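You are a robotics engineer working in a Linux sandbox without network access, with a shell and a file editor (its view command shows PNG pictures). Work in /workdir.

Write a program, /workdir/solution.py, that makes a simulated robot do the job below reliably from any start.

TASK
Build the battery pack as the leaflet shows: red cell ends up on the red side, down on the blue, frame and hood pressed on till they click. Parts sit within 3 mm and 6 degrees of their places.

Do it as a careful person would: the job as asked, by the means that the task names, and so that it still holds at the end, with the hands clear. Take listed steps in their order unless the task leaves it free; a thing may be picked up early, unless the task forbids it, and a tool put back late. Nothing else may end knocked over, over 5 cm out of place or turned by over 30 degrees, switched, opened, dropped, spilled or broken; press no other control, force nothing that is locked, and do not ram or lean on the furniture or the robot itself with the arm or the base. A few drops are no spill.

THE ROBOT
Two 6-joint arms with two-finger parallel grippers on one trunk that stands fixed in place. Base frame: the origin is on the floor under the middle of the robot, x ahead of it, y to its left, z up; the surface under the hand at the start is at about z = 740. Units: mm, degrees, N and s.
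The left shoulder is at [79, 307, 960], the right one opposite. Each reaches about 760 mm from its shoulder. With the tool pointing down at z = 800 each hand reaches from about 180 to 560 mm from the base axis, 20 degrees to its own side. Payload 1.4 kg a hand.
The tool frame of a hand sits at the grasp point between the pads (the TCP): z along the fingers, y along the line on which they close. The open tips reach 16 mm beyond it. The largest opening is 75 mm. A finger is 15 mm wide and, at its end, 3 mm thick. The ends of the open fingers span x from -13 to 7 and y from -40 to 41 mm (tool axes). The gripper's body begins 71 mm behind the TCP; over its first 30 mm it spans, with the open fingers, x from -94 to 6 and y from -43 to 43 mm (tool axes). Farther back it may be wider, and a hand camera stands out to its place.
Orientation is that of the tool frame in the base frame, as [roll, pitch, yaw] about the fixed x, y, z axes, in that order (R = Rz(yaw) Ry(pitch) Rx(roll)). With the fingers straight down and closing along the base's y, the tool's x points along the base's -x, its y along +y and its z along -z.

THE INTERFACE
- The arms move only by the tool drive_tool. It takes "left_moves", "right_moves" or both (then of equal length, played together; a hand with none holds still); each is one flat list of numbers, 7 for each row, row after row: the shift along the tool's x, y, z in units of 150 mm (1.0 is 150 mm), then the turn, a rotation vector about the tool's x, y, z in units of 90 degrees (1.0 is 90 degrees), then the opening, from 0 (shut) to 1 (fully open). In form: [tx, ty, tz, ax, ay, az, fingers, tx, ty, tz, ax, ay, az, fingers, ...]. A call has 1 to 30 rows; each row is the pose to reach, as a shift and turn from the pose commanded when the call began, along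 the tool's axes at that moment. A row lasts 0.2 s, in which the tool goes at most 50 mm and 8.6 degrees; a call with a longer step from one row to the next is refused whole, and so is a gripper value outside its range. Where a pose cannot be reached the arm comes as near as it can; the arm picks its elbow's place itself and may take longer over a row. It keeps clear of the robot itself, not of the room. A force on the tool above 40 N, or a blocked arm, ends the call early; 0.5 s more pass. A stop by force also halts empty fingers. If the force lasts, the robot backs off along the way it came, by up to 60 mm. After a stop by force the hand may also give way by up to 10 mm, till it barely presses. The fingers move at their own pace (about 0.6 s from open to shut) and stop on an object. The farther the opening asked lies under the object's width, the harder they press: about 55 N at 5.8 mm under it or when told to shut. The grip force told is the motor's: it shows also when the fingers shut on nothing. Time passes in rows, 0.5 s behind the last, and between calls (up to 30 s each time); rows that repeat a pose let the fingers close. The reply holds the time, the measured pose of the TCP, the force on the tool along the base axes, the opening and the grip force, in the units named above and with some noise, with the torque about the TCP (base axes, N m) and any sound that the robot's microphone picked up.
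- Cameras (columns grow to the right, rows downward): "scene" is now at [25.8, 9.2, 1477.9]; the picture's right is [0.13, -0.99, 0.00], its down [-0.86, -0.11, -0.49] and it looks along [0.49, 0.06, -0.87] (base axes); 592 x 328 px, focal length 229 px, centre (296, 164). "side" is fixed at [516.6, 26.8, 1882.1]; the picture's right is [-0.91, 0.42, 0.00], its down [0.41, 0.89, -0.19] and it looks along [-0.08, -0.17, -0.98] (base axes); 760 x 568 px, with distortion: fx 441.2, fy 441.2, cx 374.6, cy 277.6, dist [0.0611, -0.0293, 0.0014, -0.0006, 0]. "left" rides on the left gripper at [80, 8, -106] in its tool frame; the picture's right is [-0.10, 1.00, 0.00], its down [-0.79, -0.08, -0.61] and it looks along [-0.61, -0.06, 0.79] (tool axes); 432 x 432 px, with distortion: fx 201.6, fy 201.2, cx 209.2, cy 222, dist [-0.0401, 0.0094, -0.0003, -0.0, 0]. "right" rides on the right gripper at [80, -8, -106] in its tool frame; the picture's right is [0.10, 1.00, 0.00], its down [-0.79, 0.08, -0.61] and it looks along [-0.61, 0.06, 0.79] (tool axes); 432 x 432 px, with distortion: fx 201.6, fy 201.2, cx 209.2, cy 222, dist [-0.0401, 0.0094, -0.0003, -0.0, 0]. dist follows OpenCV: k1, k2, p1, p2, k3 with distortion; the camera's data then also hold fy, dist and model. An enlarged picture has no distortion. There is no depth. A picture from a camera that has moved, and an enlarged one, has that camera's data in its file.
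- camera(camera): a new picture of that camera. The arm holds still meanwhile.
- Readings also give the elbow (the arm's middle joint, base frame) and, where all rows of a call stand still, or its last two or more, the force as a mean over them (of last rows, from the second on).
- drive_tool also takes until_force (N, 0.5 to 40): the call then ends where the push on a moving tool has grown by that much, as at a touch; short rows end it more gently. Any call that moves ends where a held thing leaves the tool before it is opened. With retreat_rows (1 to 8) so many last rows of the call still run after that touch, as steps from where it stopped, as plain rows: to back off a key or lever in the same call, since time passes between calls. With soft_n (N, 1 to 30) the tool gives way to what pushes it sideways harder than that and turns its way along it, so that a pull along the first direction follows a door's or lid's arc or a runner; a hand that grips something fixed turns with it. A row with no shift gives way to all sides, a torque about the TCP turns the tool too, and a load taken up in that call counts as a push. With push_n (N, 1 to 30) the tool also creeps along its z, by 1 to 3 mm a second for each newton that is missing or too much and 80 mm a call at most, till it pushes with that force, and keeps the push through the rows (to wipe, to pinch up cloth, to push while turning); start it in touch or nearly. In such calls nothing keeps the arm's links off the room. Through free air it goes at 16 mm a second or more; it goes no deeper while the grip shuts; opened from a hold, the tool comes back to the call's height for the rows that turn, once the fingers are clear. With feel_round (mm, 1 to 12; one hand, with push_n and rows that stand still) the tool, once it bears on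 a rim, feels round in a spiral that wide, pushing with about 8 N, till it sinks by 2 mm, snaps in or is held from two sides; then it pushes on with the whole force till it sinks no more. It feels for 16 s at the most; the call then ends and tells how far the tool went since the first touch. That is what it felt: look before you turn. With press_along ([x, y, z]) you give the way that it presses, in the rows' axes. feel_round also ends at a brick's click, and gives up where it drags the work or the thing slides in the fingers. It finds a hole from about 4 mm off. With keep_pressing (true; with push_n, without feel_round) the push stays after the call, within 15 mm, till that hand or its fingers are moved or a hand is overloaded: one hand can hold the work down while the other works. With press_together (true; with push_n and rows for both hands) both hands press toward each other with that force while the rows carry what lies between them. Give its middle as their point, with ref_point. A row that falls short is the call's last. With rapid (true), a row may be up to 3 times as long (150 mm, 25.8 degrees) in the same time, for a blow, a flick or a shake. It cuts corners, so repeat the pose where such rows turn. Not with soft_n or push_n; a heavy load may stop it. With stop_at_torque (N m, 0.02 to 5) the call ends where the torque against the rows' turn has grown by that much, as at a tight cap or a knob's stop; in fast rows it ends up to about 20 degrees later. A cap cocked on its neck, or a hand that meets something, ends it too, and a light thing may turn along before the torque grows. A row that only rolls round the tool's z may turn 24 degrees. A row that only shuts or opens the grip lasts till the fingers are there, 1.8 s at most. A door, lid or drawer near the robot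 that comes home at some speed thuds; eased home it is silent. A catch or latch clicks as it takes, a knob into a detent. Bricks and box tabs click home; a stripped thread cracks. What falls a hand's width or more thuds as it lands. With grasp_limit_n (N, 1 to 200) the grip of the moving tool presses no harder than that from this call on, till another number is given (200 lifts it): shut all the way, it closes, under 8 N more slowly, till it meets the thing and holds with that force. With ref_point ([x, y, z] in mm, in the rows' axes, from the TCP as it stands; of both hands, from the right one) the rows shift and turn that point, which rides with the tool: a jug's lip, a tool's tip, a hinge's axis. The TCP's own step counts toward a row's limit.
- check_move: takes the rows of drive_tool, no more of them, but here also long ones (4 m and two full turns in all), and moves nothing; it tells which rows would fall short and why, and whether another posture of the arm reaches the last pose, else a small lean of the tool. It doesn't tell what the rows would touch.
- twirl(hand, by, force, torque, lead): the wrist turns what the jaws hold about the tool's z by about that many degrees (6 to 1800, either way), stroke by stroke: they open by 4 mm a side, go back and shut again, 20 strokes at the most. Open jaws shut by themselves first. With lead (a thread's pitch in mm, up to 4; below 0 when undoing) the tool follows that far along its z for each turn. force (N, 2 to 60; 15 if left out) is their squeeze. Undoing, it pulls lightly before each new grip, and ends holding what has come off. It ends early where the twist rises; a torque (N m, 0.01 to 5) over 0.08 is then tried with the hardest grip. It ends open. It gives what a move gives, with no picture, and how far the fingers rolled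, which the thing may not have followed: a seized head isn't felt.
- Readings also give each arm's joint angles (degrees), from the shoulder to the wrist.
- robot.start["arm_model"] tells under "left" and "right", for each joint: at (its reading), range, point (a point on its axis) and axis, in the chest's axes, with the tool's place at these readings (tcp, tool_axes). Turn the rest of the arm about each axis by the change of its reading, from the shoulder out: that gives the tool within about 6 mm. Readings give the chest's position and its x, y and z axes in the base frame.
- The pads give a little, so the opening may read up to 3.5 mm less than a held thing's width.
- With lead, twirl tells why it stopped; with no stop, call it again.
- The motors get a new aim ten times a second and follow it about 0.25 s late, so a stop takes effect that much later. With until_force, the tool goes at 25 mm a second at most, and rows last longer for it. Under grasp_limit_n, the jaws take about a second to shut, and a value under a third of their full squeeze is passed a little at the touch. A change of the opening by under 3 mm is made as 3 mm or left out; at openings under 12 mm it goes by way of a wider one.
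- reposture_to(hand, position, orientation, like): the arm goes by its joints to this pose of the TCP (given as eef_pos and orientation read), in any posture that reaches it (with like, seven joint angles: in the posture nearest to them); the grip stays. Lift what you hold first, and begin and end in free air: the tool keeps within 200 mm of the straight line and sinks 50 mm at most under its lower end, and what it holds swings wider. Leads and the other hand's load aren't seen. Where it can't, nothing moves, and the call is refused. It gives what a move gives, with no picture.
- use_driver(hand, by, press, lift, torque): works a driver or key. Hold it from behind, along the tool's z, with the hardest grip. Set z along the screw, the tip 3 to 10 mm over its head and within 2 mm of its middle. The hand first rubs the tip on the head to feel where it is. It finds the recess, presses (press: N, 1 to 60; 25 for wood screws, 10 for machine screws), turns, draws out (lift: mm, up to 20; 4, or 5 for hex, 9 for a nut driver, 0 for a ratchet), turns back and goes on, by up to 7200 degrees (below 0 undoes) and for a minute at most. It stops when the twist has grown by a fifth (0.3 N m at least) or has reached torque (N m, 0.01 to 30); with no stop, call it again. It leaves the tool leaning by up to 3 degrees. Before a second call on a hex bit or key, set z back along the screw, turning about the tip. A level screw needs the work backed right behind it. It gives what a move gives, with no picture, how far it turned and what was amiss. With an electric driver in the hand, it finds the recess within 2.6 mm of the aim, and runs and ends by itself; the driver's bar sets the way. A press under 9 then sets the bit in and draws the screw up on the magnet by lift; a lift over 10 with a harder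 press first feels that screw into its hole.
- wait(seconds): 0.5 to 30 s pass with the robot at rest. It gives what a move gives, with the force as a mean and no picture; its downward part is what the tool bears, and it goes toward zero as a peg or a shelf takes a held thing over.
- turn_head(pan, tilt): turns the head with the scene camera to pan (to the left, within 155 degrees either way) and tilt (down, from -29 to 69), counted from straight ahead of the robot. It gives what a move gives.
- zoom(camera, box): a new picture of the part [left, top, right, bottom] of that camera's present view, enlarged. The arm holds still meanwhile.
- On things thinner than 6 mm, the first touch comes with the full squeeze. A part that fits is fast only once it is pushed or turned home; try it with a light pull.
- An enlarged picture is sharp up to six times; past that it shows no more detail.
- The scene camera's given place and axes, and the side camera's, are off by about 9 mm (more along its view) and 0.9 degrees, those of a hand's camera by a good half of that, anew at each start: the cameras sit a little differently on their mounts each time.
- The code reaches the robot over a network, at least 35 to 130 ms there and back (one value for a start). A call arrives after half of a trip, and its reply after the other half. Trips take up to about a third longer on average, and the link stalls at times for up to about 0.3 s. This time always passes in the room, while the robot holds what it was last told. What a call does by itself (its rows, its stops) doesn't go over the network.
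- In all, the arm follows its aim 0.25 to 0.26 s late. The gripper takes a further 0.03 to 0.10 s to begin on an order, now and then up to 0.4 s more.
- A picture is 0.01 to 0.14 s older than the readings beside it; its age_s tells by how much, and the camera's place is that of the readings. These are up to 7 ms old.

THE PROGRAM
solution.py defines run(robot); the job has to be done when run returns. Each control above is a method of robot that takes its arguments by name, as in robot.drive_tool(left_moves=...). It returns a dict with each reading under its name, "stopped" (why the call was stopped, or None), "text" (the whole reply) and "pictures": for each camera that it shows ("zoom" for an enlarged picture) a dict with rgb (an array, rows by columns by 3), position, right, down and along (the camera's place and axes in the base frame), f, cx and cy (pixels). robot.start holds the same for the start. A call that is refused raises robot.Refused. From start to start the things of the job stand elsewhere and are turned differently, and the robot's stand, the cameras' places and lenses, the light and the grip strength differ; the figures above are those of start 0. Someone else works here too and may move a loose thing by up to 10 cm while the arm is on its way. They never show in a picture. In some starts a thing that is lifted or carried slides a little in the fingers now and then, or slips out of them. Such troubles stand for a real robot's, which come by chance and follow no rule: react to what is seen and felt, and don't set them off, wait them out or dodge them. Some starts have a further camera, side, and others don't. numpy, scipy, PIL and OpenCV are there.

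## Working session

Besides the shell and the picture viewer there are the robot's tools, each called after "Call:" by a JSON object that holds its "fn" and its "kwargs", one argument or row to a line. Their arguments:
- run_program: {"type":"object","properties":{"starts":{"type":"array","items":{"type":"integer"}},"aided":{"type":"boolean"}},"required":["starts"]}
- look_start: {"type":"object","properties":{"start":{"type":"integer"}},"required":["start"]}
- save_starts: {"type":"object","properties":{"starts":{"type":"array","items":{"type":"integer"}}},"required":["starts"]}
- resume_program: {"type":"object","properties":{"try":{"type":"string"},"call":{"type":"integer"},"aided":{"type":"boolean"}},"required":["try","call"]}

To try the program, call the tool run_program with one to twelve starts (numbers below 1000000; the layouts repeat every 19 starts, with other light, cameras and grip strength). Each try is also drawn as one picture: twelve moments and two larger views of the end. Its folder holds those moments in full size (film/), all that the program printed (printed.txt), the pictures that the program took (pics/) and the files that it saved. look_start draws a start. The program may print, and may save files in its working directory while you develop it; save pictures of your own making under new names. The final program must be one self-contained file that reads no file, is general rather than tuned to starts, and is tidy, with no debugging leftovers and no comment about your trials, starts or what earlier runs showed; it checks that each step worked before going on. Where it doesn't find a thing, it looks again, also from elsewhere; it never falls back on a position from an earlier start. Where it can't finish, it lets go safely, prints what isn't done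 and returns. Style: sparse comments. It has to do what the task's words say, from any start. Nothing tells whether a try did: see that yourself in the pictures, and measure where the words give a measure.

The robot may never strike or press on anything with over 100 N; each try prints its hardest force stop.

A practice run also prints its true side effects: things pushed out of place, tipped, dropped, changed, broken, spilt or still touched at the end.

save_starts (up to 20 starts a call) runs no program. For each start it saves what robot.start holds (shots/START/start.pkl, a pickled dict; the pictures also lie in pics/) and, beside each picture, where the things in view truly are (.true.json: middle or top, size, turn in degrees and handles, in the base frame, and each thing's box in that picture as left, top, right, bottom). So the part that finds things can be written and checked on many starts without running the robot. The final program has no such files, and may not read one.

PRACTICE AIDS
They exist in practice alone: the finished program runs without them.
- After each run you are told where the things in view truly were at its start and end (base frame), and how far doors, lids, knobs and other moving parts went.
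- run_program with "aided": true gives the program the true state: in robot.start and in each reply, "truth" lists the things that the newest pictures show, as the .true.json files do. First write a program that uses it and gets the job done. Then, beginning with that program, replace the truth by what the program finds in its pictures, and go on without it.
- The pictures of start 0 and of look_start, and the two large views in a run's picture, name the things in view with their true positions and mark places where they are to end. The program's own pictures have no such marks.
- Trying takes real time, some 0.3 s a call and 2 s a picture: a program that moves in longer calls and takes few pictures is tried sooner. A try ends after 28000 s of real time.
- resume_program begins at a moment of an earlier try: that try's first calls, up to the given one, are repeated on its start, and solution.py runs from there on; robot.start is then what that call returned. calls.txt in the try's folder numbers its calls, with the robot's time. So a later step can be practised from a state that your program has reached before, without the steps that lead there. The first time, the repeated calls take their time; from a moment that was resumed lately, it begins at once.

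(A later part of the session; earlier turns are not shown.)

Call:
{"fn": "run_program", "kwargs": {
  "starts": [120,121,122,123,124,126,127,128,129,130,131,163]
}}

```text
start 120: the program ran to its end; ended at 999 s after 582 calls; force stops 0; side effects: none; picture: runs/053_start120/film.png
truly, at the start (base frame, mm): green pack cell middle [573.0, 174.0, 775.0], turned 70.0 degrees; green pack cell middle [441.0, 166.0, 775.0], turned 174.0 degrees; green pack cell middle [390.0, 401.0, 775.0], turned -165.0 degrees; green pack cell middle [544.0, 307.0, 779.0], turned -102.0 degrees; green pack cell middle [506.0, 366.0, 779.0], turned -102.0 degrees; green pack cell middle [565.0, 404.0, 779.0], turned -102.0 degrees; red bus bar middle [464.0, 36.0, 754.0], turned -171.0 degrees; blue bus bar middle [348.0, -388.0, 754.0], turned -91.0 degrees; green circuit board middle [630.0, -274.0, 749.0], turned -55.0 degrees; white spacer frame middle [507.0, -224.0, 749.0], turned 141.0 degrees; clear pack hood middle [759.0, -329.0, 773.0], turned 21.0 degrees; yellow cell holder middle [530.0, 361.0, 751.0], turned -102.0 degrees; pack base middle [630.0, 60.0, 781.0], turned -90.0 degrees
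truly, at the end (base frame, mm): green pack cell middle [616.0, 60.0, 789.0], turned 71.0 degrees; green pack cell middle [617.0, 34.0, 789.0], turned 168.0 degrees; green pack cell middle [616.0, 86.0, 789.0], turned 152.0 degrees; green pack cell middle [643.0, 34.0, 789.0], turned -121.0 degrees; green pack cell middle [643.0, 86.0, 789.0], turned -131.0 degrees; green pack cell middle [642.0, 60.0, 789.0], turned -143.0 degrees; red bus bar middle [617.0, 60.0, 838.0], turned -90.0 degrees; blue bus bar middle [642.0, 60.0, 838.0], turned -89.0 degrees; green circuit board middle [630.0, 61.0, 842.0], turned -90.0 degrees; white spacer frame middle [629.0, 60.0, 822.0], turned 90.0 degrees; clear pack hood middle [629.0, 60.0, 824.0], turned 90.0 degrees
The pack is built.

start 121: the program ran to its end; ended at 1026 s after 556 calls; force stops 0; side effects: none; picture: runs/053_start121/film.png
truly, at the start (base frame, mm): green pack cell middle [486.0, 36.0, 775.0], turned 20.0 degrees; green pack cell middle [431.0, 24.0, 775.0], turned 10.0 degrees; green pack cell middle [564.0, 316.0, 775.0], turned 80.0 degrees; green pack cell middle [623.0, 168.0, 779.0], turned -58.0 degrees; green pack cell middle [554.0, 183.0, 779.0], turned -58.0 degrees; green pack cell middle [570.0, 252.0, 779.0], turned -58.0 degrees; red bus bar middle [519.0, -330.0, 754.0], turned 56.0 degrees; blue bus bar middle [433.0, -454.0, 754.0], turned 179.0 degrees; green circuit board middle [471.0, -101.0, 749.0], turned -126.0 degrees; white spacer frame middle [572.0, -203.0, 749.0], turned -5.0 degrees; clear pack hood middle [777.0, -327.0, 773.0], turned 22.0 degrees; thing middle [571.0, 565.0, 778.0], turned -90.0 degrees; thing middle [569.0, -645.0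, 779.0], turned -90.0 degrees
truly, at the end (base frame, mm): green pack cell middle [616.0, -14.0, 789.0], turned 11.0 degrees; green pack cell middle [617.0, -66.0, 789.0], turned -9.0 degrees; green pack cell middle [617.0, -40.0, 789.0], turned 39.0 degrees; green pack cell middle [643.0, -66.0, 789.0], turned -78.0 degrees; green pack cell middle [643.0, -40.0, 789.0], turned -84.0 degrees; green pack cell middle [642.0, -14.0, 789.0], turned -83.0 degrees; red bus bar middle [616.0, -40.0, 838.0], turned -90.0 degrees; blue bus bar middle [642.0, -40.0, 838.0], turned -90.0 degrees; green circuit board middle [629.0, -40.0, 842.0], turned -90.0 degrees; white spacer frame middle [629.0, -40.0, 822.0], turned 90.0 degrees; clear pack hood middle [629.0, -40.0, 824.0], turned 89.0 degrees
The pack is built.

start 122: the program ran to its end; ended at 1055 s after 581 calls; force stops 0; side effects: none; picture: runs/053_start122/film.png
truly, at the start (base frame, mm): green pack cell middle [706.0, 105.0, 775.0], turned 11.0 degrees; green pack cell middle [619.0, 76.0, 775.0], turned -162.0 degrees; green pack cell middle [495.0, 59.0, 775.0], turned -165.0 degrees; green pack cell middle [572.0, 216.0, 779.0], turned -68.0 degrees; green pack cell middle [507.0, 243.0, 779.0], turned -68.0 degrees; green pack cell middle [535.0, 308.0, 779.0], turned -68.0 degrees; red bus bar middle [561.0, -386.0, 754.0], turned 90.0 degrees; blue bus bar middle [473.0, -495.0, 754.0], turned -119.0 degrees; green circuit board middle [429.0, -223.0, 749.0], turned 83.0 degrees; white spacer frame middle [511.0, -97.0, 749.0], turned -17.0 degrees; clear pack hood middle [675.0, -334.0, 773.0], turned -152.0 degrees; yellow cell holder middle [530.0, 253.0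, 751.0], turned -68.0 degrees; thing middle [621.0, 565.0, 778.0], turned -90.0 degrees
truly, at the end (base frame, mm): green pack cell middle [667.0, -15.0, 789.0], turned -10.0 degrees; green pack cell middle [667.0, -67.0, 789.0], turned -170.0 degrees; green pack cell middle [667.0, -41.0, 789.0], turned 175.0 degrees; green pack cell middle [693.0, -66.0, 789.0], turned -88.0 degrees; green pack cell middle [693.0, -40.0, 789.0], turned -121.0 degrees; green pack cell middle [693.0, -14.0, 789.0], turned -88.0 degrees; red bus bar middle [666.0, -41.0, 838.0], turned -90.0 degrees; blue bus bar middle [692.0, -41.0, 838.0], turned -90.0 degrees; green circuit board middle [679.0, -41.0, 842.0], turned -91.0 degrees; white spacer frame middle [680.0, -41.0, 822.0], turned -90.0 degrees; clear pack hood middle [680.0, -41.0, 824.0], turned 90.0 degrees
Setback: something is in the way of the right hand
The pack is built.

start 123: the program ran to its end; ended at 874 s after 495 calls; force stops 0; side effects: none; picture: runs/053_start123/film.png
truly, at the start (base frame, mm): green pack cell middle [554.0, 284.0, 775.0], turned 102.0 degrees; green pack cell middle [416.0, 232.0, 775.0], turned -115.0 degrees; green pack cell middle [469.0, 256.0, 775.0], turned 156.0 degrees; green pack cell middle [493.0, 349.0, 779.0], turned -92.0 degrees; green pack cell middle [445.0, 400.0, 779.0], turned -92.0 degrees; green pack cell middle [496.0, 449.0, 779.0], turned -92.0 degrees; red bus bar middle [321.0, -124.0, 754.0], turned -107.0 degrees; blue bus bar middle [497.0, -40.0, 754.0], turned -93.0 degrees; green circuit board middle [485.0, 139.0, 749.0], turned -84.0 degrees; white spacer frame middle [354.0, 146.0, 749.0], turned 36.0 degrees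; clear pack hood middle [728.0, -62.0, 773.0], turned -97.0 degrees; yellow cell holder middle [470.0, 400.0, 751.0], turned -92.0 degrees; pack base middle [630.0, 160.0, 781.0], turned -90.0 degrees
truly, at the end (base frame, mm): green pack cell middle [617.0, 160.0, 789.0], turned 92.0 degrees; green pack cell middle [617.0, 186.0, 789.0], turned -115.0 degrees; green pack cell middle [617.0, 135.0, 789.0], turned 124.0 degrees; green pack cell middle [643.0, 134.0, 789.0], turned -122.0 degrees; green pack cell middle [643.0, 186.0, 789.0], turned -113.0 degrees; green pack cell middle [643.0, 161.0, 789.0], turned -122.0 degrees; red bus bar middle [617.0, 160.0, 838.0], turned -90.0 degrees; blue bus bar middle [644.0, 160.0, 838.0], turned -90.0 degrees; green circuit board middle [631.0, 160.0, 842.0], turned -89.0 degrees; white spacer frame middle [630.0, 160.0, 822.0], turned 90.0 degrees; clear pack hood middle [630.0, 160.0, 824.0], turned 89.0 degrees
The pack is built.

start 124: the program ran to its end; ended at 925 s after 530 calls; force stops 0; side effects: none; picture: runs/053_start124/film.png
truly, at the start (base frame, mm): green pack cell middle [582.0, 251.0, 775.0], turned -121.0 degrees; green pack cell middle [750.0, 132.0, 775.0], turned -93.0 degrees; green pack cell middle [451.0, 7.0, 775.0], turned 155.0 degrees; green pack cell middle [506.0, 183.0, 779.0], turned -64.0 degrees; green pack cell middle [439.0, 206.0, 779.0], turned -64.0 degrees; green pack cell middle [462.0, 273.0, 779.0], turned -64.0 degrees; red bus bar middle [556.0, -474.0, 754.0], turned -166.0 degrees; blue bus bar middle [500.0, -395.0, 754.0], turned -14.0 degrees; green circuit board middle [559.0, -295.0, 749.0], turned -23.0 degrees; white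 spacer frame middle [511.0, -170.0, 749.0], turned -5.0 degrees; clear pack hood middle [710.0, -235.0, 773.0], turned -21.0 degrees; yellow cell holder middle [462.0, 217.0, 751.0], turned -64.0 degrees; thing middle [621.0, 565.0, 778.0], turned -90.0 degrees
truly, at the end (base frame, mm): green pack cell middle [667.0, -66.0, 789.0], turned -108.0 degrees; green pack cell middle [667.0, -14.0, 789.0], turned -113.0 degrees; green pack cell middle [667.0, -40.0, 789.0], turned 139.0 degrees; green pack cell middle [693.0, -67.0, 789.0], turned -101.0 degrees; green pack cell middle [693.0, -40.0, 789.0], turned -101.0 degrees; green pack cell middle [693.0, -14.0, 789.0], turned -95.0 degrees; red bus bar middle [667.0, -41.0, 838.0], turned -90.0 degrees; blue bus bar middle [693.0, -41.0, 838.0], turned -90.0 degrees; green circuit board middle [679.0, -41.0, 842.0], turned -90.0 degrees; white spacer frame middle [680.0, -40.0, 822.0], turned 90.0 degrees; clear pack hood middle [680.0, -40.0, 824.0], turned 90.0 degrees
Setback: something is in the way of the right hand
The pack is built.

start 126: the program ran to its end; ended at 1006 s after 550 calls; force stops 0; side effects: none; picture: runs/053_start126/film.png
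truly, at the start (base frame, mm): green pack cell middle [563.0, 60.0, 775.0], turned 19.0 degrees; green pack cell middle [483.0, -40.0, 775.0], turned 91.0 degrees; green pack cell middle [500.0, 65.0, 775.0], turned 178.0 degrees; green pack cell middle [484.0, 221.0, 779.0], turned -105.0 degrees; green pack cell middle [449.0, 282.0, 779.0], turned -105.0 degrees; green pack cell middle [510.0, 317.0, 779.0], turned -105.0 degrees; red bus bar middle [419.0, -493.0, 754.0], turned 51.0 degrees; blue bus bar middle [369.0, -95.0, 754.0], turned -14.0 degrees; green circuit board middle [398.0, -294.0, 749.0], turned 60.0 degrees; white spacer frame middle [552.0, -215.0, 749.0], turned 150.0 degrees; clear pack hood middle [642.0, -390.0, 773.0], turned 73.0 degrees; yellow cell holder middle [473.0, 275.0, 751.0], turned -105.0 degrees; thing middle [521.0, 565.0, 778.0], turned -90.0 degrees; pack base middle [580.0, -40.0, 781.0], turned -90.0 degrees; thing middle [627.0, 565.0, 778.0], turned -90.0 degrees
truly, at the end (base frame, mm): green pack cell middle [566.0, -40.0, 789.0], turned 10.0 degrees; green pack cell middle [566.0, -65.0, 789.0], turned 80.0 degrees; green pack cell middle [567.0, -13.0, 789.0], turned 178.0 degrees; green pack cell middle [592.0, -65.0, 789.0], turned -146.0 degrees; green pack cell middle [593.0, -14.0, 789.0], turned -135.0 degrees; green pack cell middle [592.0, -40.0, 789.0], turned -144.0 degrees; red bus bar middle [566.0, -39.0, 838.0], turned -91.0 degrees; blue bus bar middle [592.0, -39.0, 838.0], turned -90.0 degrees; green circuit board middle [580.0, -40.0, 842.0], turned -90.0 degrees; white spacer frame middle [579.0, -40.0, 822.0], turned 89.0 degrees; clear pack hood middle [579.0, -40.0, 824.0], turned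 89.0 degrees
The pack is built.

start 127: the program ran to its end; ended at 814 s after 447 calls; force stops 0; side effects: none; picture: runs/053_start127/film.png
truly, at the start (base frame, mm): green pack cell middle [629.0, 63.0, 775.0], turned -51.0 degrees; green pack cell middle [489.0, 49.0, 775.0], turned -92.0 degrees; green pack cell middle [595.0, 12.0, 775.0], turned 7.0 degrees; green pack cell middle [521.0, 113.0, 779.0], turned -83.0 degrees; green pack cell middle [466.0, 156.0, 779.0], turned -83.0 degrees; green pack cell middle [510.0, 212.0, 779.0], turned -83.0 degrees; red bus bar middle [507.0, -421.0, 754.0], turned 54.0 degrees; blue bus bar middle [647.0, -311.0, 754.0], turned -69.0 degrees; green circuit board middle [482.0, -96.0, 749.0], turned -117.0 degrees; white spacer frame middle [333.0, -116.0, 749.0], turned 115.0 degrees; clear pack hood middle [331.0, -307.0, 773.0], turned 85.0 degrees; pack base middle [630.0, -140.0, 781.0], turned -90.0 degrees; thing middle [571.0, 465.0, 778.0], turned -90.0 degrees; yellow cell holder middle [490.0, 159.0, 751.0], turned -83.0 degrees; thing middle [571.0, 675.0, 778.0], turned -90.0 degrees
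truly, at the end (base frame, mm): green pack cell middle [617.0, -114.0, 789.0], turned -59.0 degrees; green pack cell middle [617.0, -140.0, 789.0], turned -111.0 degrees; green pack cell middle [617.0, -166.0, 789.0], turned -12.0 degrees; green pack cell middle [643.0, -166.0, 789.0], turned -123.0 degrees; green pack cell middle [643.0, -140.0, 789.0], turned -124.0 degrees; green pack cell middle [643.0, -114.0, 789.0], turned -102.0 degrees; red bus bar middle [617.0, -140.0, 838.0], turned -91.0 degrees; blue bus bar middle [644.0, -140.0, 838.0], turned -90.0 degrees; green circuit board middle [631.0, -139.0, 842.0], turned -89.0 degrees; white spacer frame middle [630.0, -140.0, 822.0], turned 90.0 degrees; clear pack hood middle [630.0, -140.0, 824.0], turned 90.0 degrees
The pack is built.

start 128: the program ran to its end; ended at 953 s after 498 calls; force stops 0; side effects: none; picture: runs/053_start128/film.png
truly, at the start (base frame, mm): green pack cell middle [528.0, 654.0, 775.0], turned -154.0 degrees; green pack cell middle [516.0, 372.0, 775.0], turned 18.0 degrees; green pack cell middle [406.0, 261.0, 775.0], turned -151.0 degrees; green pack cell middle [428.0, 398.0, 779.0], turned -87.0 degrees; green pack cell middle [376.0, 446.0, 779.0], turned -87.0 degrees; green pack cell middle [423.0, 498.0, 779.0], turned -87.0 degrees; red bus bar middle [458.0, -92.0, 754.0], turned 68.0 degrees; blue bus bar middle [402.0, 161.0, 754.0], turned 95.0 degrees; green circuit board middle [499.0, 69.0, 749.0], turned -23.0 degrees; white spacer frame middle [538.0, -87.0, 749.0], turned -97.0 degrees; clear pack hood middle [739.0, -105.0, 773.0], turned -34.0 degrees; yellow cell holder middle [401.0, 447.0, 751.0], turned -87.0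 degrees
truly, at the end (base frame, mm): green pack cell middle [617.0, 285.0, 789.0], turned 167.0 degrees; green pack cell middle [617.0, 259.0, 789.0], turned 9.0 degrees; green pack cell middle [617.0, 234.0, 789.0], turned -151.0 degrees; green pack cell middle [643.0, 233.0, 789.0], turned -107.0 degrees; green pack cell middle [643.0, 285.0, 789.0], turned -107.0 degrees; green pack cell middle [643.0, 259.0, 789.0], turned -117.0 degrees; red bus bar middle [617.0, 259.0, 838.0], turned -90.0 degrees; blue bus bar middle [643.0, 259.0, 838.0], turned -89.0 degrees; green circuit board middle [630.0, 259.0, 842.0], turned -89.0 degrees; white spacer frame middle [630.0, 259.0, 822.0], turned -90.0 degrees; clear pack hood middle [630.0, 259.0, 824.0], turned 91.0 degrees
The pack is built.

start 129: the program ran to its end; ended at 904 s after 512 calls; force stops 0; side effects: none; picture: runs/053_start129/film.png
truly, at the start (base frame, mm): green pack cell middle [671.0, 223.0, 775.0], turned -95.0 degrees; green pack cell middle [615.0, 351.0, 775.0], turned -135.0 degrees; green pack cell middle [359.0, 362.0, 775.0], turned 93.0 degrees; green pack cell middle [526.0, 289.0, 779.0], turned -98.0 degrees; green pack cell middle [483.0, 345.0, 779.0], turned -98.0 degrees; green pack cell middle [540.0, 388.0, 779.0], turned -98.0 degrees; red bus bar middle [414.0, -347.0, 754.0], turned -61.0 degrees; blue bus bar middle [394.0, -82.0, 754.0], turned -5.0 degrees; green circuit board middle [489.0, 135.0, 749.0], turned -141.0 degrees; white spacer frame middle [535.0, -107.0, 749.0], turned -142.0 degrees; clear pack hood middle [553.0, -250.0, 773.0], turned -48.0 degrees; thing middle [569.0, -545.0, 779.0], turned -90.0 degrees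; yellow cell holder middle [508.0, 342.0, 751.0], turned -98.0 degrees; thing middle [571.0, 665.0, 778.0], turned -90.0 degrees
truly, at the end (base frame, mm): green pack cell middle [616.0, 34.0, 789.0], turned -102.0 degrees; green pack cell middle [617.0, 60.0, 789.0], turned -166.0 degrees; green pack cell middle [616.0, 86.0, 789.0], turned 25.0 degrees; green pack cell middle [642.0, 61.0, 789.0], turned -125.0 degrees; green pack cell middle [643.0, 86.0, 789.0], turned -139.0 degrees; green pack cell middle [643.0, 34.0, 789.0], turned -145.0 degrees; red bus bar middle [616.0, 61.0, 838.0], turned -90.0 degrees; blue bus bar middle [642.0, 61.0, 838.0], turned -90.0 degrees; green circuit board middle [628.0, 61.0, 842.0], turned -90.0 degrees; white spacer frame middle [629.0, 60.0, 822.0], turned -90.0 degrees; clear pack hood middle [629.0, 60.0, 824.0], turned 90.0 degrees
The pack is built.

start 130: the program ran to its end; ended at 1000 s after 525 calls; force stops 0; side effects: none; picture: runs/053_start130/film.png
truly, at the start (base frame, mm): green pack cell middle [399.0, 304.0, 775.0], turned -75.0 degrees; green pack cell middle [427.0, 19.0, 775.0], turned 3.0 degrees; green pack cell middle [450.0, -63.0, 775.0], turned -168.0 degrees; green pack cell middle [618.0, 187.0, 779.0], turned -67.0 degrees; green pack cell middle [552.0, 213.0, 779.0], turned -67.0 degrees; green pack cell middle [578.0, 279.0, 779.0], turned -67.0 degrees; red bus bar middle [437.0, -468.0, 754.0], turned 68.0 degrees; blue bus bar middle [398.0, -294.0, 754.0], turned 86.0 degrees; green circuit board middle [314.0, -45.0, 749.0], turned 83.0 degrees; white spacer frame middle [534.0, -278.0, 749.0], turned -86.0 degrees; clear pack hood middle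 [663.0, -275.0, 773.0], turned 9.0 degrees; thing middle [521.0, 565.0, 778.0], turned -90.0 degrees; pack base middle [580.0, -40.0, 781.0], turned -90.0 degrees; thing middle [627.0, 565.0, 778.0], turned -90.0 degrees; yellow cell holder middle [575.0, 223.0, 751.0], turned -67.0 degrees
truly, at the end (base frame, mm): green pack cell middle [567.0, -40.0, 789.0], turned -101.0 degrees; green pack cell middle [567.0, -66.0, 789.0], turned -7.0 degrees; green pack cell middle [567.0, -14.0, 789.0], turned -167.0 degrees; green pack cell middle [593.0, -40.0, 789.0], turned -79.0 degrees; green pack cell middle [593.0, -66.0, 789.0], turned -81.0 degrees; green pack cell middle [593.0, -14.0, 789.0], turned -106.0 degrees; red bus bar middle [567.0, -40.0, 838.0], turned -91.0 degrees; blue bus bar middle [593.0, -40.0, 838.0], turned -90.0 degrees; green circuit board middle [581.0, -40.0, 842.0], turned -90.0 degrees; white spacer frame middle [580.0, -40.0, 822.0], turned -90.0 degrees; clear pack hood middle [580.0, -40.0, 824.0], turned 90.0 degrees
Setback: the blue bus bar is not where it was
The pack is built.

start 131: the program ran to its end; ended at 940 s after 520 calls; force stops 0; side effects: none; picture: runs/053_start131/film.png
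truly, at the start (base frame, mm): green pack cell middle [520.0, 97.0, 775.0], turned -70.0 degrees; green pack cell middle [518.0, 197.0, 775.0], turned -157.0 degrees; green pack cell middle [540.0, -17.0, 775.0], turned -53.0 degrees; green pack cell middle [582.0, 299.0, 779.0], turned -75.0 degrees; green pack cell middle [521.0, 334.0, 779.0], turned -75.0 degrees; green pack cell middle [556.0, 395.0, 779.0], turned -75.0 degrees; red bus bar middle [404.0, -360.0, 754.0], turned -142.0 degrees; blue bus bar middle [495.0, -65.0, 754.0], turned 9.0 degrees; green circuit board middle [437.0, 41.0, 749.0], turned -104.0 degrees; white spacer frame middle [416.0, -208.0, 749.0], turned -7.0 degrees; clear pack hood middle [652.0, -211.0, 773.0], turned -111.0 degrees; yellow cell holder middle [545.0, 341.0, 751.0], turned -75.0 degrees; thing middle [571.0, 665.0, 778.0], turned -90.0 degrees
truly, at the end (base frame, mm): green pack cell middle [618.0, 59.0, 789.0], turned -72.0 degrees; green pack cell middle [618.0, 33.0, 789.0], turned -169.0 degrees; green pack cell middle [618.0, 86.0, 789.0], turned -39.0 degrees; green pack cell middle [643.0, 34.0, 789.0], turned -103.0 degrees; green pack cell middle [644.0, 59.0, 789.0], turned -100.0 degrees; green pack cell middle [644.0, 86.0, 789.0], turned -101.0 degrees; red bus bar middle [617.0, 60.0, 838.0], turned -90.0 degrees; blue bus bar middle [643.0, 60.0, 838.0], turned -90.0 degrees; green circuit board middle [629.0, 60.0, 842.0], turned -90.0 degrees; white spacer frame middle [630.0, 60.0, 822.0], turned 90.0 degrees; clear pack hood middle [630.0, 60.0, 824.0], turned 89.0 degrees
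The pack is built.

start 163: the program ran to its end; ended at 1330 s after 742 calls; force stops 1, the hardest at 40 N; side effects: none; picture: runs/053_start163/film.png
truly, at the start (base frame, mm): green pack cell middle [351.0, -31.0, 775.0], turned 24.0 degrees; green pack cell middle [639.0, 47.0, 775.0], turned 121.0 degrees; green pack cell middle [562.0, 160.0, 775.0], turned -179.0 degrees; green pack cell middle [504.0, 139.0, 779.0], turned -88.0 degrees; green pack cell middle [452.0, 187.0, 779.0], turned -88.0 degrees; green pack cell middle [500.0, 239.0, 779.0], turned -88.0 degrees; red bus bar middle [779.0, -210.0, 754.0], turned -179.0 degrees; blue bus bar middle [383.0, -342.0, 754.0], turned 68.0 degrees; green circuit board middle [491.0, -60.0, 749.0], turned 131.0 degrees; white spacer frame middle [531.0, -264.0, 749.0], turned -58.0 degrees; clear pack hood middle [505.0, -411.0, 773.0], turned -22.0 degrees; thing middle [571.0, 515.0, 778.0], turned -90.0 degrees; yellow cell holder middle [477.0, 188.0, 751.0], turned -88.0 degrees; pack base middle [630.0, -90.0, 781.0], turned -90.0 degrees; thing middle [571.0, 725.0, 778.0], turned -90.0 degrees
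truly, at the end (base frame, mm): green pack cell middle [616.0, -117.0, 789.0], turned 7.0 degrees; green pack cell middle [616.0, -90.0, 789.0], turned 102.0 degrees; green pack cell middle [617.0, -64.0, 789.0], turned 162.0 degrees; green pack cell middle [642.0, -116.0, 789.0], turned -106.0 degrees; green pack cell middle [643.0, -90.0, 789.0], turned -117.0 degrees; green pack cell middle [642.0, -65.0, 789.0], turned -105.0 degrees; red bus bar middle [616.0, -90.0, 838.0], turned -91.0 degrees; blue bus bar middle [642.0, -91.0, 838.0], turned -90.0 degrees; green circuit board middle [630.0, -90.0, 842.0], turned -90.0 degrees; white spacer frame middle [629.0, -90.0, 822.0], turned -90.0 degrees; clear pack hood middle [629.0, -90.0, 824.0], turned 90.0 degrees
Setback: the right arm was stopped
The pack is built.
```

```bash
cd /workdir; for s in 122 124 163; do echo == $s; n=$(grep -n "^TROUBLE" runs/053_start$s/log.txt | head -1 | cut -d: -f1); m=$(head -$n runs/053_start$s/log.txt | grep -n "^TAKE\|^INSERT\|^PRESS" | tail -1 | cut -d: -f1); sed -n "${m},${n}p" runs/053_start$s/log.txt | grep -v "LAG\|offset\|  chi " | sed 's/  */ /g;s/\[ /[/g' | cut -c1-190 | tail -32; done
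```

```text
== 122
TAKE minus right final q [49.34 70.06 60.24 -18.35 -0.6 -0.26] cost 5.92 [69.4]
 mv r dq [27.72 12.28 8.43 -60.36 12.17 47.24] err [-0.09 -0.13 0.05 0.42 0.15 -0.17] lag [0.3 0.78 0.37 -0.62 0.09 0.43]
 see 9 r minus q 0.79 moved [-10.4 11.82 7.33 -1.14 2.32 -0.9 ]
 mv r dq [1.76 2.97 -1.32 -2.7 2.18 1.26] err [-0. -0.2 0.05 -0.08 -0.06 -0.04] lag [0.24 0.89 -0.31 -0.25 0.26 0.36]
 see 10 r minus q 0.81 moved [-2.68 -2.54 0.91 1.48 -0.55 0. ]
 servo [-3.51 -4.55 -1.56] 0.14
 mv r dq [0. -1.25 2.1 0. 0.06 0.06] err [0.01 0.7 -0.21 0.37 -0.05 -0.05] lag [0.22 -1.2 0.62 -0.22 0.26 0.38]
 see 11 r minus q 0.79 moved [0.13 0.63 -0.58 1.03 -0.18 0. ]
 servo [1.36 0.86 7.41] 1.54
 mv r dq [0. -0.66 0.05 0. 0.18 0.05] err [-0.02 0.6 -0.03 0.35 -0.19 -0.06] lag [0.24 -1.31 0.08 -0.2 0.44 0.43]
 see 12 r minus q 0.79 moved [0.47 0.88 0.17 0.91 -0.15 0. ]
 servo [2.04 1.54 8.2 ] 1.87
TROUBLE something is in the way of the right hand [80.5] 
== 124
TAKE hood right tow q [5.6 64.56 99.75 -54.59 25.42 98.43] cost 26.54 [720.6]
 mv r dq [-1.27 6.36 58.17 -120.63 24.52 97.36] err [-0.01 -0.17 0.12 0.17 -0.28 0.06] lag [-0.21 0.81 -0.28 -0.82 -0.28 0.16]
 see 264 r hood q 0.29 moved [-4.53 -19.69 10.73 -17.87 -0.5 0.78]
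 see 265 r hood q 0.29 moved [-5.23 -22.4 5.56 -13.53 -1.99 0.1 ]
 mv r dq [0.01 0.17 -0.12 -0.17 0.28 -0.06] err [-0.06 -0.14 0.16 0.07 0.18 -0.23] lag [-0.16 0.83 -0.35 -0.77 0.12 -0.03]
 see 266 r hood q 0.22 moved [-0.16 0.07 -1.1 -0.25 -2.54 0.62]
 see 267 r hood q 0.28 moved [-6.12 -27.05 5.22 -17.47 -0.86 -0.18]
 servo [0.67 1.24 0.06] 0.36
 mv r dq [0.06 4.53 -1.49 -3.13 -0.18 0.23] err [0.18 0.07 -0.02 0.08 -0.24 -0.13] lag [-0.05 0.72 -0.28 -0.8 -0.24 0.33]
 see 268 r hood q 0.16 moved [1.31 -0.82 0.3 -0.01 -1.45 0.11]
 see 269 r hood q 0.41 moved [14.44 11.65 7.18 -11.82 -3.86 -2.44]
 servo [0.22 -2.65 1.08] 0.48
 mv r dq [0. 0. 0. 0. 0.77 1.16] err [-0. 0.01 0.02 -0.02 0.05 -0.06] lag [-0.05 0.7 0.18 -0.31 0.2 0.35]
 see 270 r hood q 0.17 moved [0.6 -0.67 0.48 -0.08 -1.3 0.72]
 see 271 r hood q 0.36 moved [10.15 1.96 5.05 -23.73 -0.9 -3.48]
 servo [0.26 0.17 0.17] 0.95
 mv r dq [-0.17 4.21 -1.69 -2.65 -0.58 -0.96] err [-0.05 -1. -0.47 -2.29 0.07 0.62] lag [-0.17 1.77 0.17 1.55 -0.48 -0.81]
 see 272 r hood q 0.17 moved [2.32 0.44 -2.37 -0.18 -1.18 0.01]
 see 273 r hood q 0.32 moved [11.01 -5.66 6.83 -10.92 -2.08 -2.03]
 servo [-8.39 0.15 -23.77] 4.06
 mv r dq [0. 1.84 0.64 0. -0.21 -1.08] err [0.02 -1.09 -0.41 -2.31 0.12 0.75] lag [-0.19 1.86 1.12 1.97 -0.52 -0.93]
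 see 274 r hood q 0.16 moved [3.36 1.02 -2.6 0.03 -1.17 -0.12]
 see 275 r hood q 0.42 moved [15.67 8.96 2.22 -7.37 -4.41 -3.14]
 servo [-7.64 -0.39 -24.57] 5.23
 mv r dq [0.02 0.26 0.24 4.6 0.02 -0.29] err [-0.06 -0.34 -0.18 -4.38 -0.14 0.56] lag [-0.15 1.1 0.89 4.44 -0.28 -0.75]
 see 276 r hood q 0.16 moved [3.2 -1.2 1.41 0.02 -1.43 -0.24]
 see 277 r hood q 0.41 moved [14.86 10.83 2.56 -8.35 -2.8 -2.79]
 servo [-7.42 -0.32 -24.24] 5.16
TROUBLE something is in the way of the right hand [746.0] 
== 163
TAKE red right rake q [4.95 81.01 40.95 4.07 -2.23 43.38] [-2.18 -39.06 9.67] [674.5]
 mv l dq [106.99 -50.98 19.17 36.46 -30.67 -32.16] err [-0.06 0.35 -0.08 -0.09 0.27 0.41] lag [0.25 -1.01 0.21 0.52 -0.58 -0.72]
 mv r dq [-14.04 21.58 -18.28 -8.87 -9.49 37.67] err [0.12 0.11 -1.69 1.38 0.33 -0.05] lag [0.04 0.68 1.06 -1. 0.19 0.31]
 mv r dq [-0.05 -0.37 2.24 -1.68 -0.28 0.1 ] err [-0.01 -0.55 0.85 -0.64 0.16 -0.06] lag [-0.07 -0.24 -0.6 0. -0.43 0.32]
 see 239 r red q 0.76 moved [4.55 12.56 -0.79 0.36 -0.16 0.06]
 mv r dq [-0.51 10.82 -16.23 5.77 -0.6 -0.32] err [0.05 3.67 -2.35 2.42 -0.13 0.11] lag [-0.12 -2.88 1.72 -2.04 -0.19 -0.38]
 see 240 r red q 0.18 moved [-0.77 0.83 3.33 1.76 -0.27 0. ]
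 servo [12.57 -0.12 34.22] 3.76
 mv r dq [0. -2.66 -0.37 0. 0.31 -0.22] err [-0.03 0.71 -2.76 1.21 0.32 -0.04] lag [-0.04 -1.33 2.13 -1.24 0.2 -0.22]
 see 241 r red q 0.02 moved [0.11 -0.29 -0.9 -0.1 0.02 0.07]
 servo [-3.24 1.13 -8.57] 0.53
 mv r dq [0. 0.5 0.34 0. -0.43 0.04] err [0.01 -2.47 5.57 -3.94 0.08 -0.17] lag [-0.05 3.26 -5.57 3.91 -0.4 -0.09]
 see 242 r red q 0.03 moved [0.95 -0.44 0.1 0.08 0.22 -0.07]
 servo [-0.18 0.28 -0.47] 0.35
 mv r dq [-0.03 2.4 -1.88 -0.39 -0.15 0.28] err [0.04 0.32 -0.41 -0.62 0.1 -0.23] lag [-0.06 0.47 -0.22 0.18 -0.42 0.53]
 see 243 r red q 0.30 moved [-1.55 6.34 -1.56 0.06 1.58 0.27]
 servo [-2.27 -0.27 -1.06] 0.77
 mv r dq [0. -0.75 1.35 0. 0.08 0.24] err [-0.02 -0.52 -0.72 0.18 0.35 -0.1 ] lag [-0.05 -0.1 0.72 -0.21 0.17 0.4 ]
 see 244 r red q 0.33 moved [-1.09 4.47 -1.98 0.1 0.1 -0.21]
 servo [-4.31 1.04 -10.99] 1.28
 mv r dq [0. 0.61 0.49 0. -0.41 0.09] err [0.14 0.85 -0.05 0.15 0.09 0.04] lag [-0.18 -0.06 0.04 -0.18 -0.4 0.26]
 see 245 r red q 0.16 moved [-2.11 1.75 -1.93 0.13 -0.49 -0.04]
 servo [3.74 -1.15 10.36] 0.89
 mv r dq [0. -0.88 0.01 0. 0.44 -0.06] err [-0.07 2.62 -6.15 3.67 0.33 -0.17] lag [-0. -3.24 5.83 -3.7 0.19 -0.1 ]
 see 246 r red q 0.13 moved [-1.02 2.89 0.01 0.21 -1.58 0.43]
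 servo [-2.27 1.85 -2.66] 0.94
 mv r dq [0. 0. 0.46 0. -0.66 -0.1 ] err [0.03 -2.16 3.11 -2.01 -0.01 -0.05] lag [-0.03 1.54 -3.11 1.97 -0.3 -0.21]
 see 247 r red q 0.18 moved [-3.76 0.55 2.81 0.9 1.47 0.34]
 servo [-2.57 -0.54 -8.51] 0.64
 TEXT 711.10 stopped in row 7 (right hand): the force on the tool passed its limit at 40 N (the readings are from after the stop); the commanded pose is now the measured one
TROUBLE the right arm was stopped [711.1] 
```

```bash
cd /workdir && ls && wc -l *.py
```

```text
__pycache__
arm.py
bd.py
bs.py
build.py
cal.py
cal2.py
cal3.py
d.py
dbg.py
dev.py
dist.py
dr.py
e1.py
e2.py
e3.py
e_.py
ed.py
eyes.py
gd.py
gd2.py
gd3.py
hl.py
hl2.py
job.py
kin.py
lagd.py
lay.py
lg
lint.py
mont.py
old
parts.py
pics
pl.py
plan.py
qd.py
runs
shots
sm.py
solution.py
start0
survey.py
sv.py
syn.py
syn1.py
syn_a.txt
syn_b.txt
t11.py
t12.py
tb.py
tc.py
tcl.py
tf.py
th.py
th2.py
thd.py
tl.py
tl2.py
tl3.py
tl_a.txt
tl_b.txt
tp.py
tq.py
tq2.py
tq_a.txt
tq_b.txt
tr.py
trace_.py
ts.py
tt.py
vis.py
wq.py
x1.py
x2.py
x3.py
x4.py
x5.py
x6.py
xb.sh
xbegin.py
   231 arm.py
    10 bd.py
    18 bs.py
     9 build.py
    28 cal.py
    15 cal2.py
    14 cal3.py
     8 d.py
     5 dbg.py
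    29 dev.py
    16 dist.py
    14 dr.py
   264 e1.py
   133 e2.py
    47 e3.py
   113 e_.py
     7 ed.py
   354 eyes.py
    26 gd.py
    19 gd2.py
    27 gd3.py
     6 hl.py
    10 hl2.py
   469 job.py
   121 kin.py
     8 lagd.py
    10 lay.py
    24 lint.py
    12 mont.py
   228 parts.py
     9 pl.py
   475 plan.py
     7 qd.py
    18 sm.py
  2338 solution.py
   202 survey.py
    12 sv.py
    62 syn.py
    14 syn1.py
    10 t11.py
     5 t12.py
    18 tb.py
    15 tc.py
    30 tcl.py
    22 tf.py
    18 th.py
    13 th2.py
    13 thd.py
    12 tl.py
    13 tl2.py
    15 tl3.py
    32 tp.py
    21 tq.py
    24 tq2.py
    18 tr.py
    17 trace_.py
    11 ts.py
    24 tt.py
   254 vis.py
    11 wq.py
    14 x1.py
    26 x2.py
    22 x3.py
    12 x4.py
    19 x5.py
    51 x6.py
    14 xbegin.py
  6166 total
```

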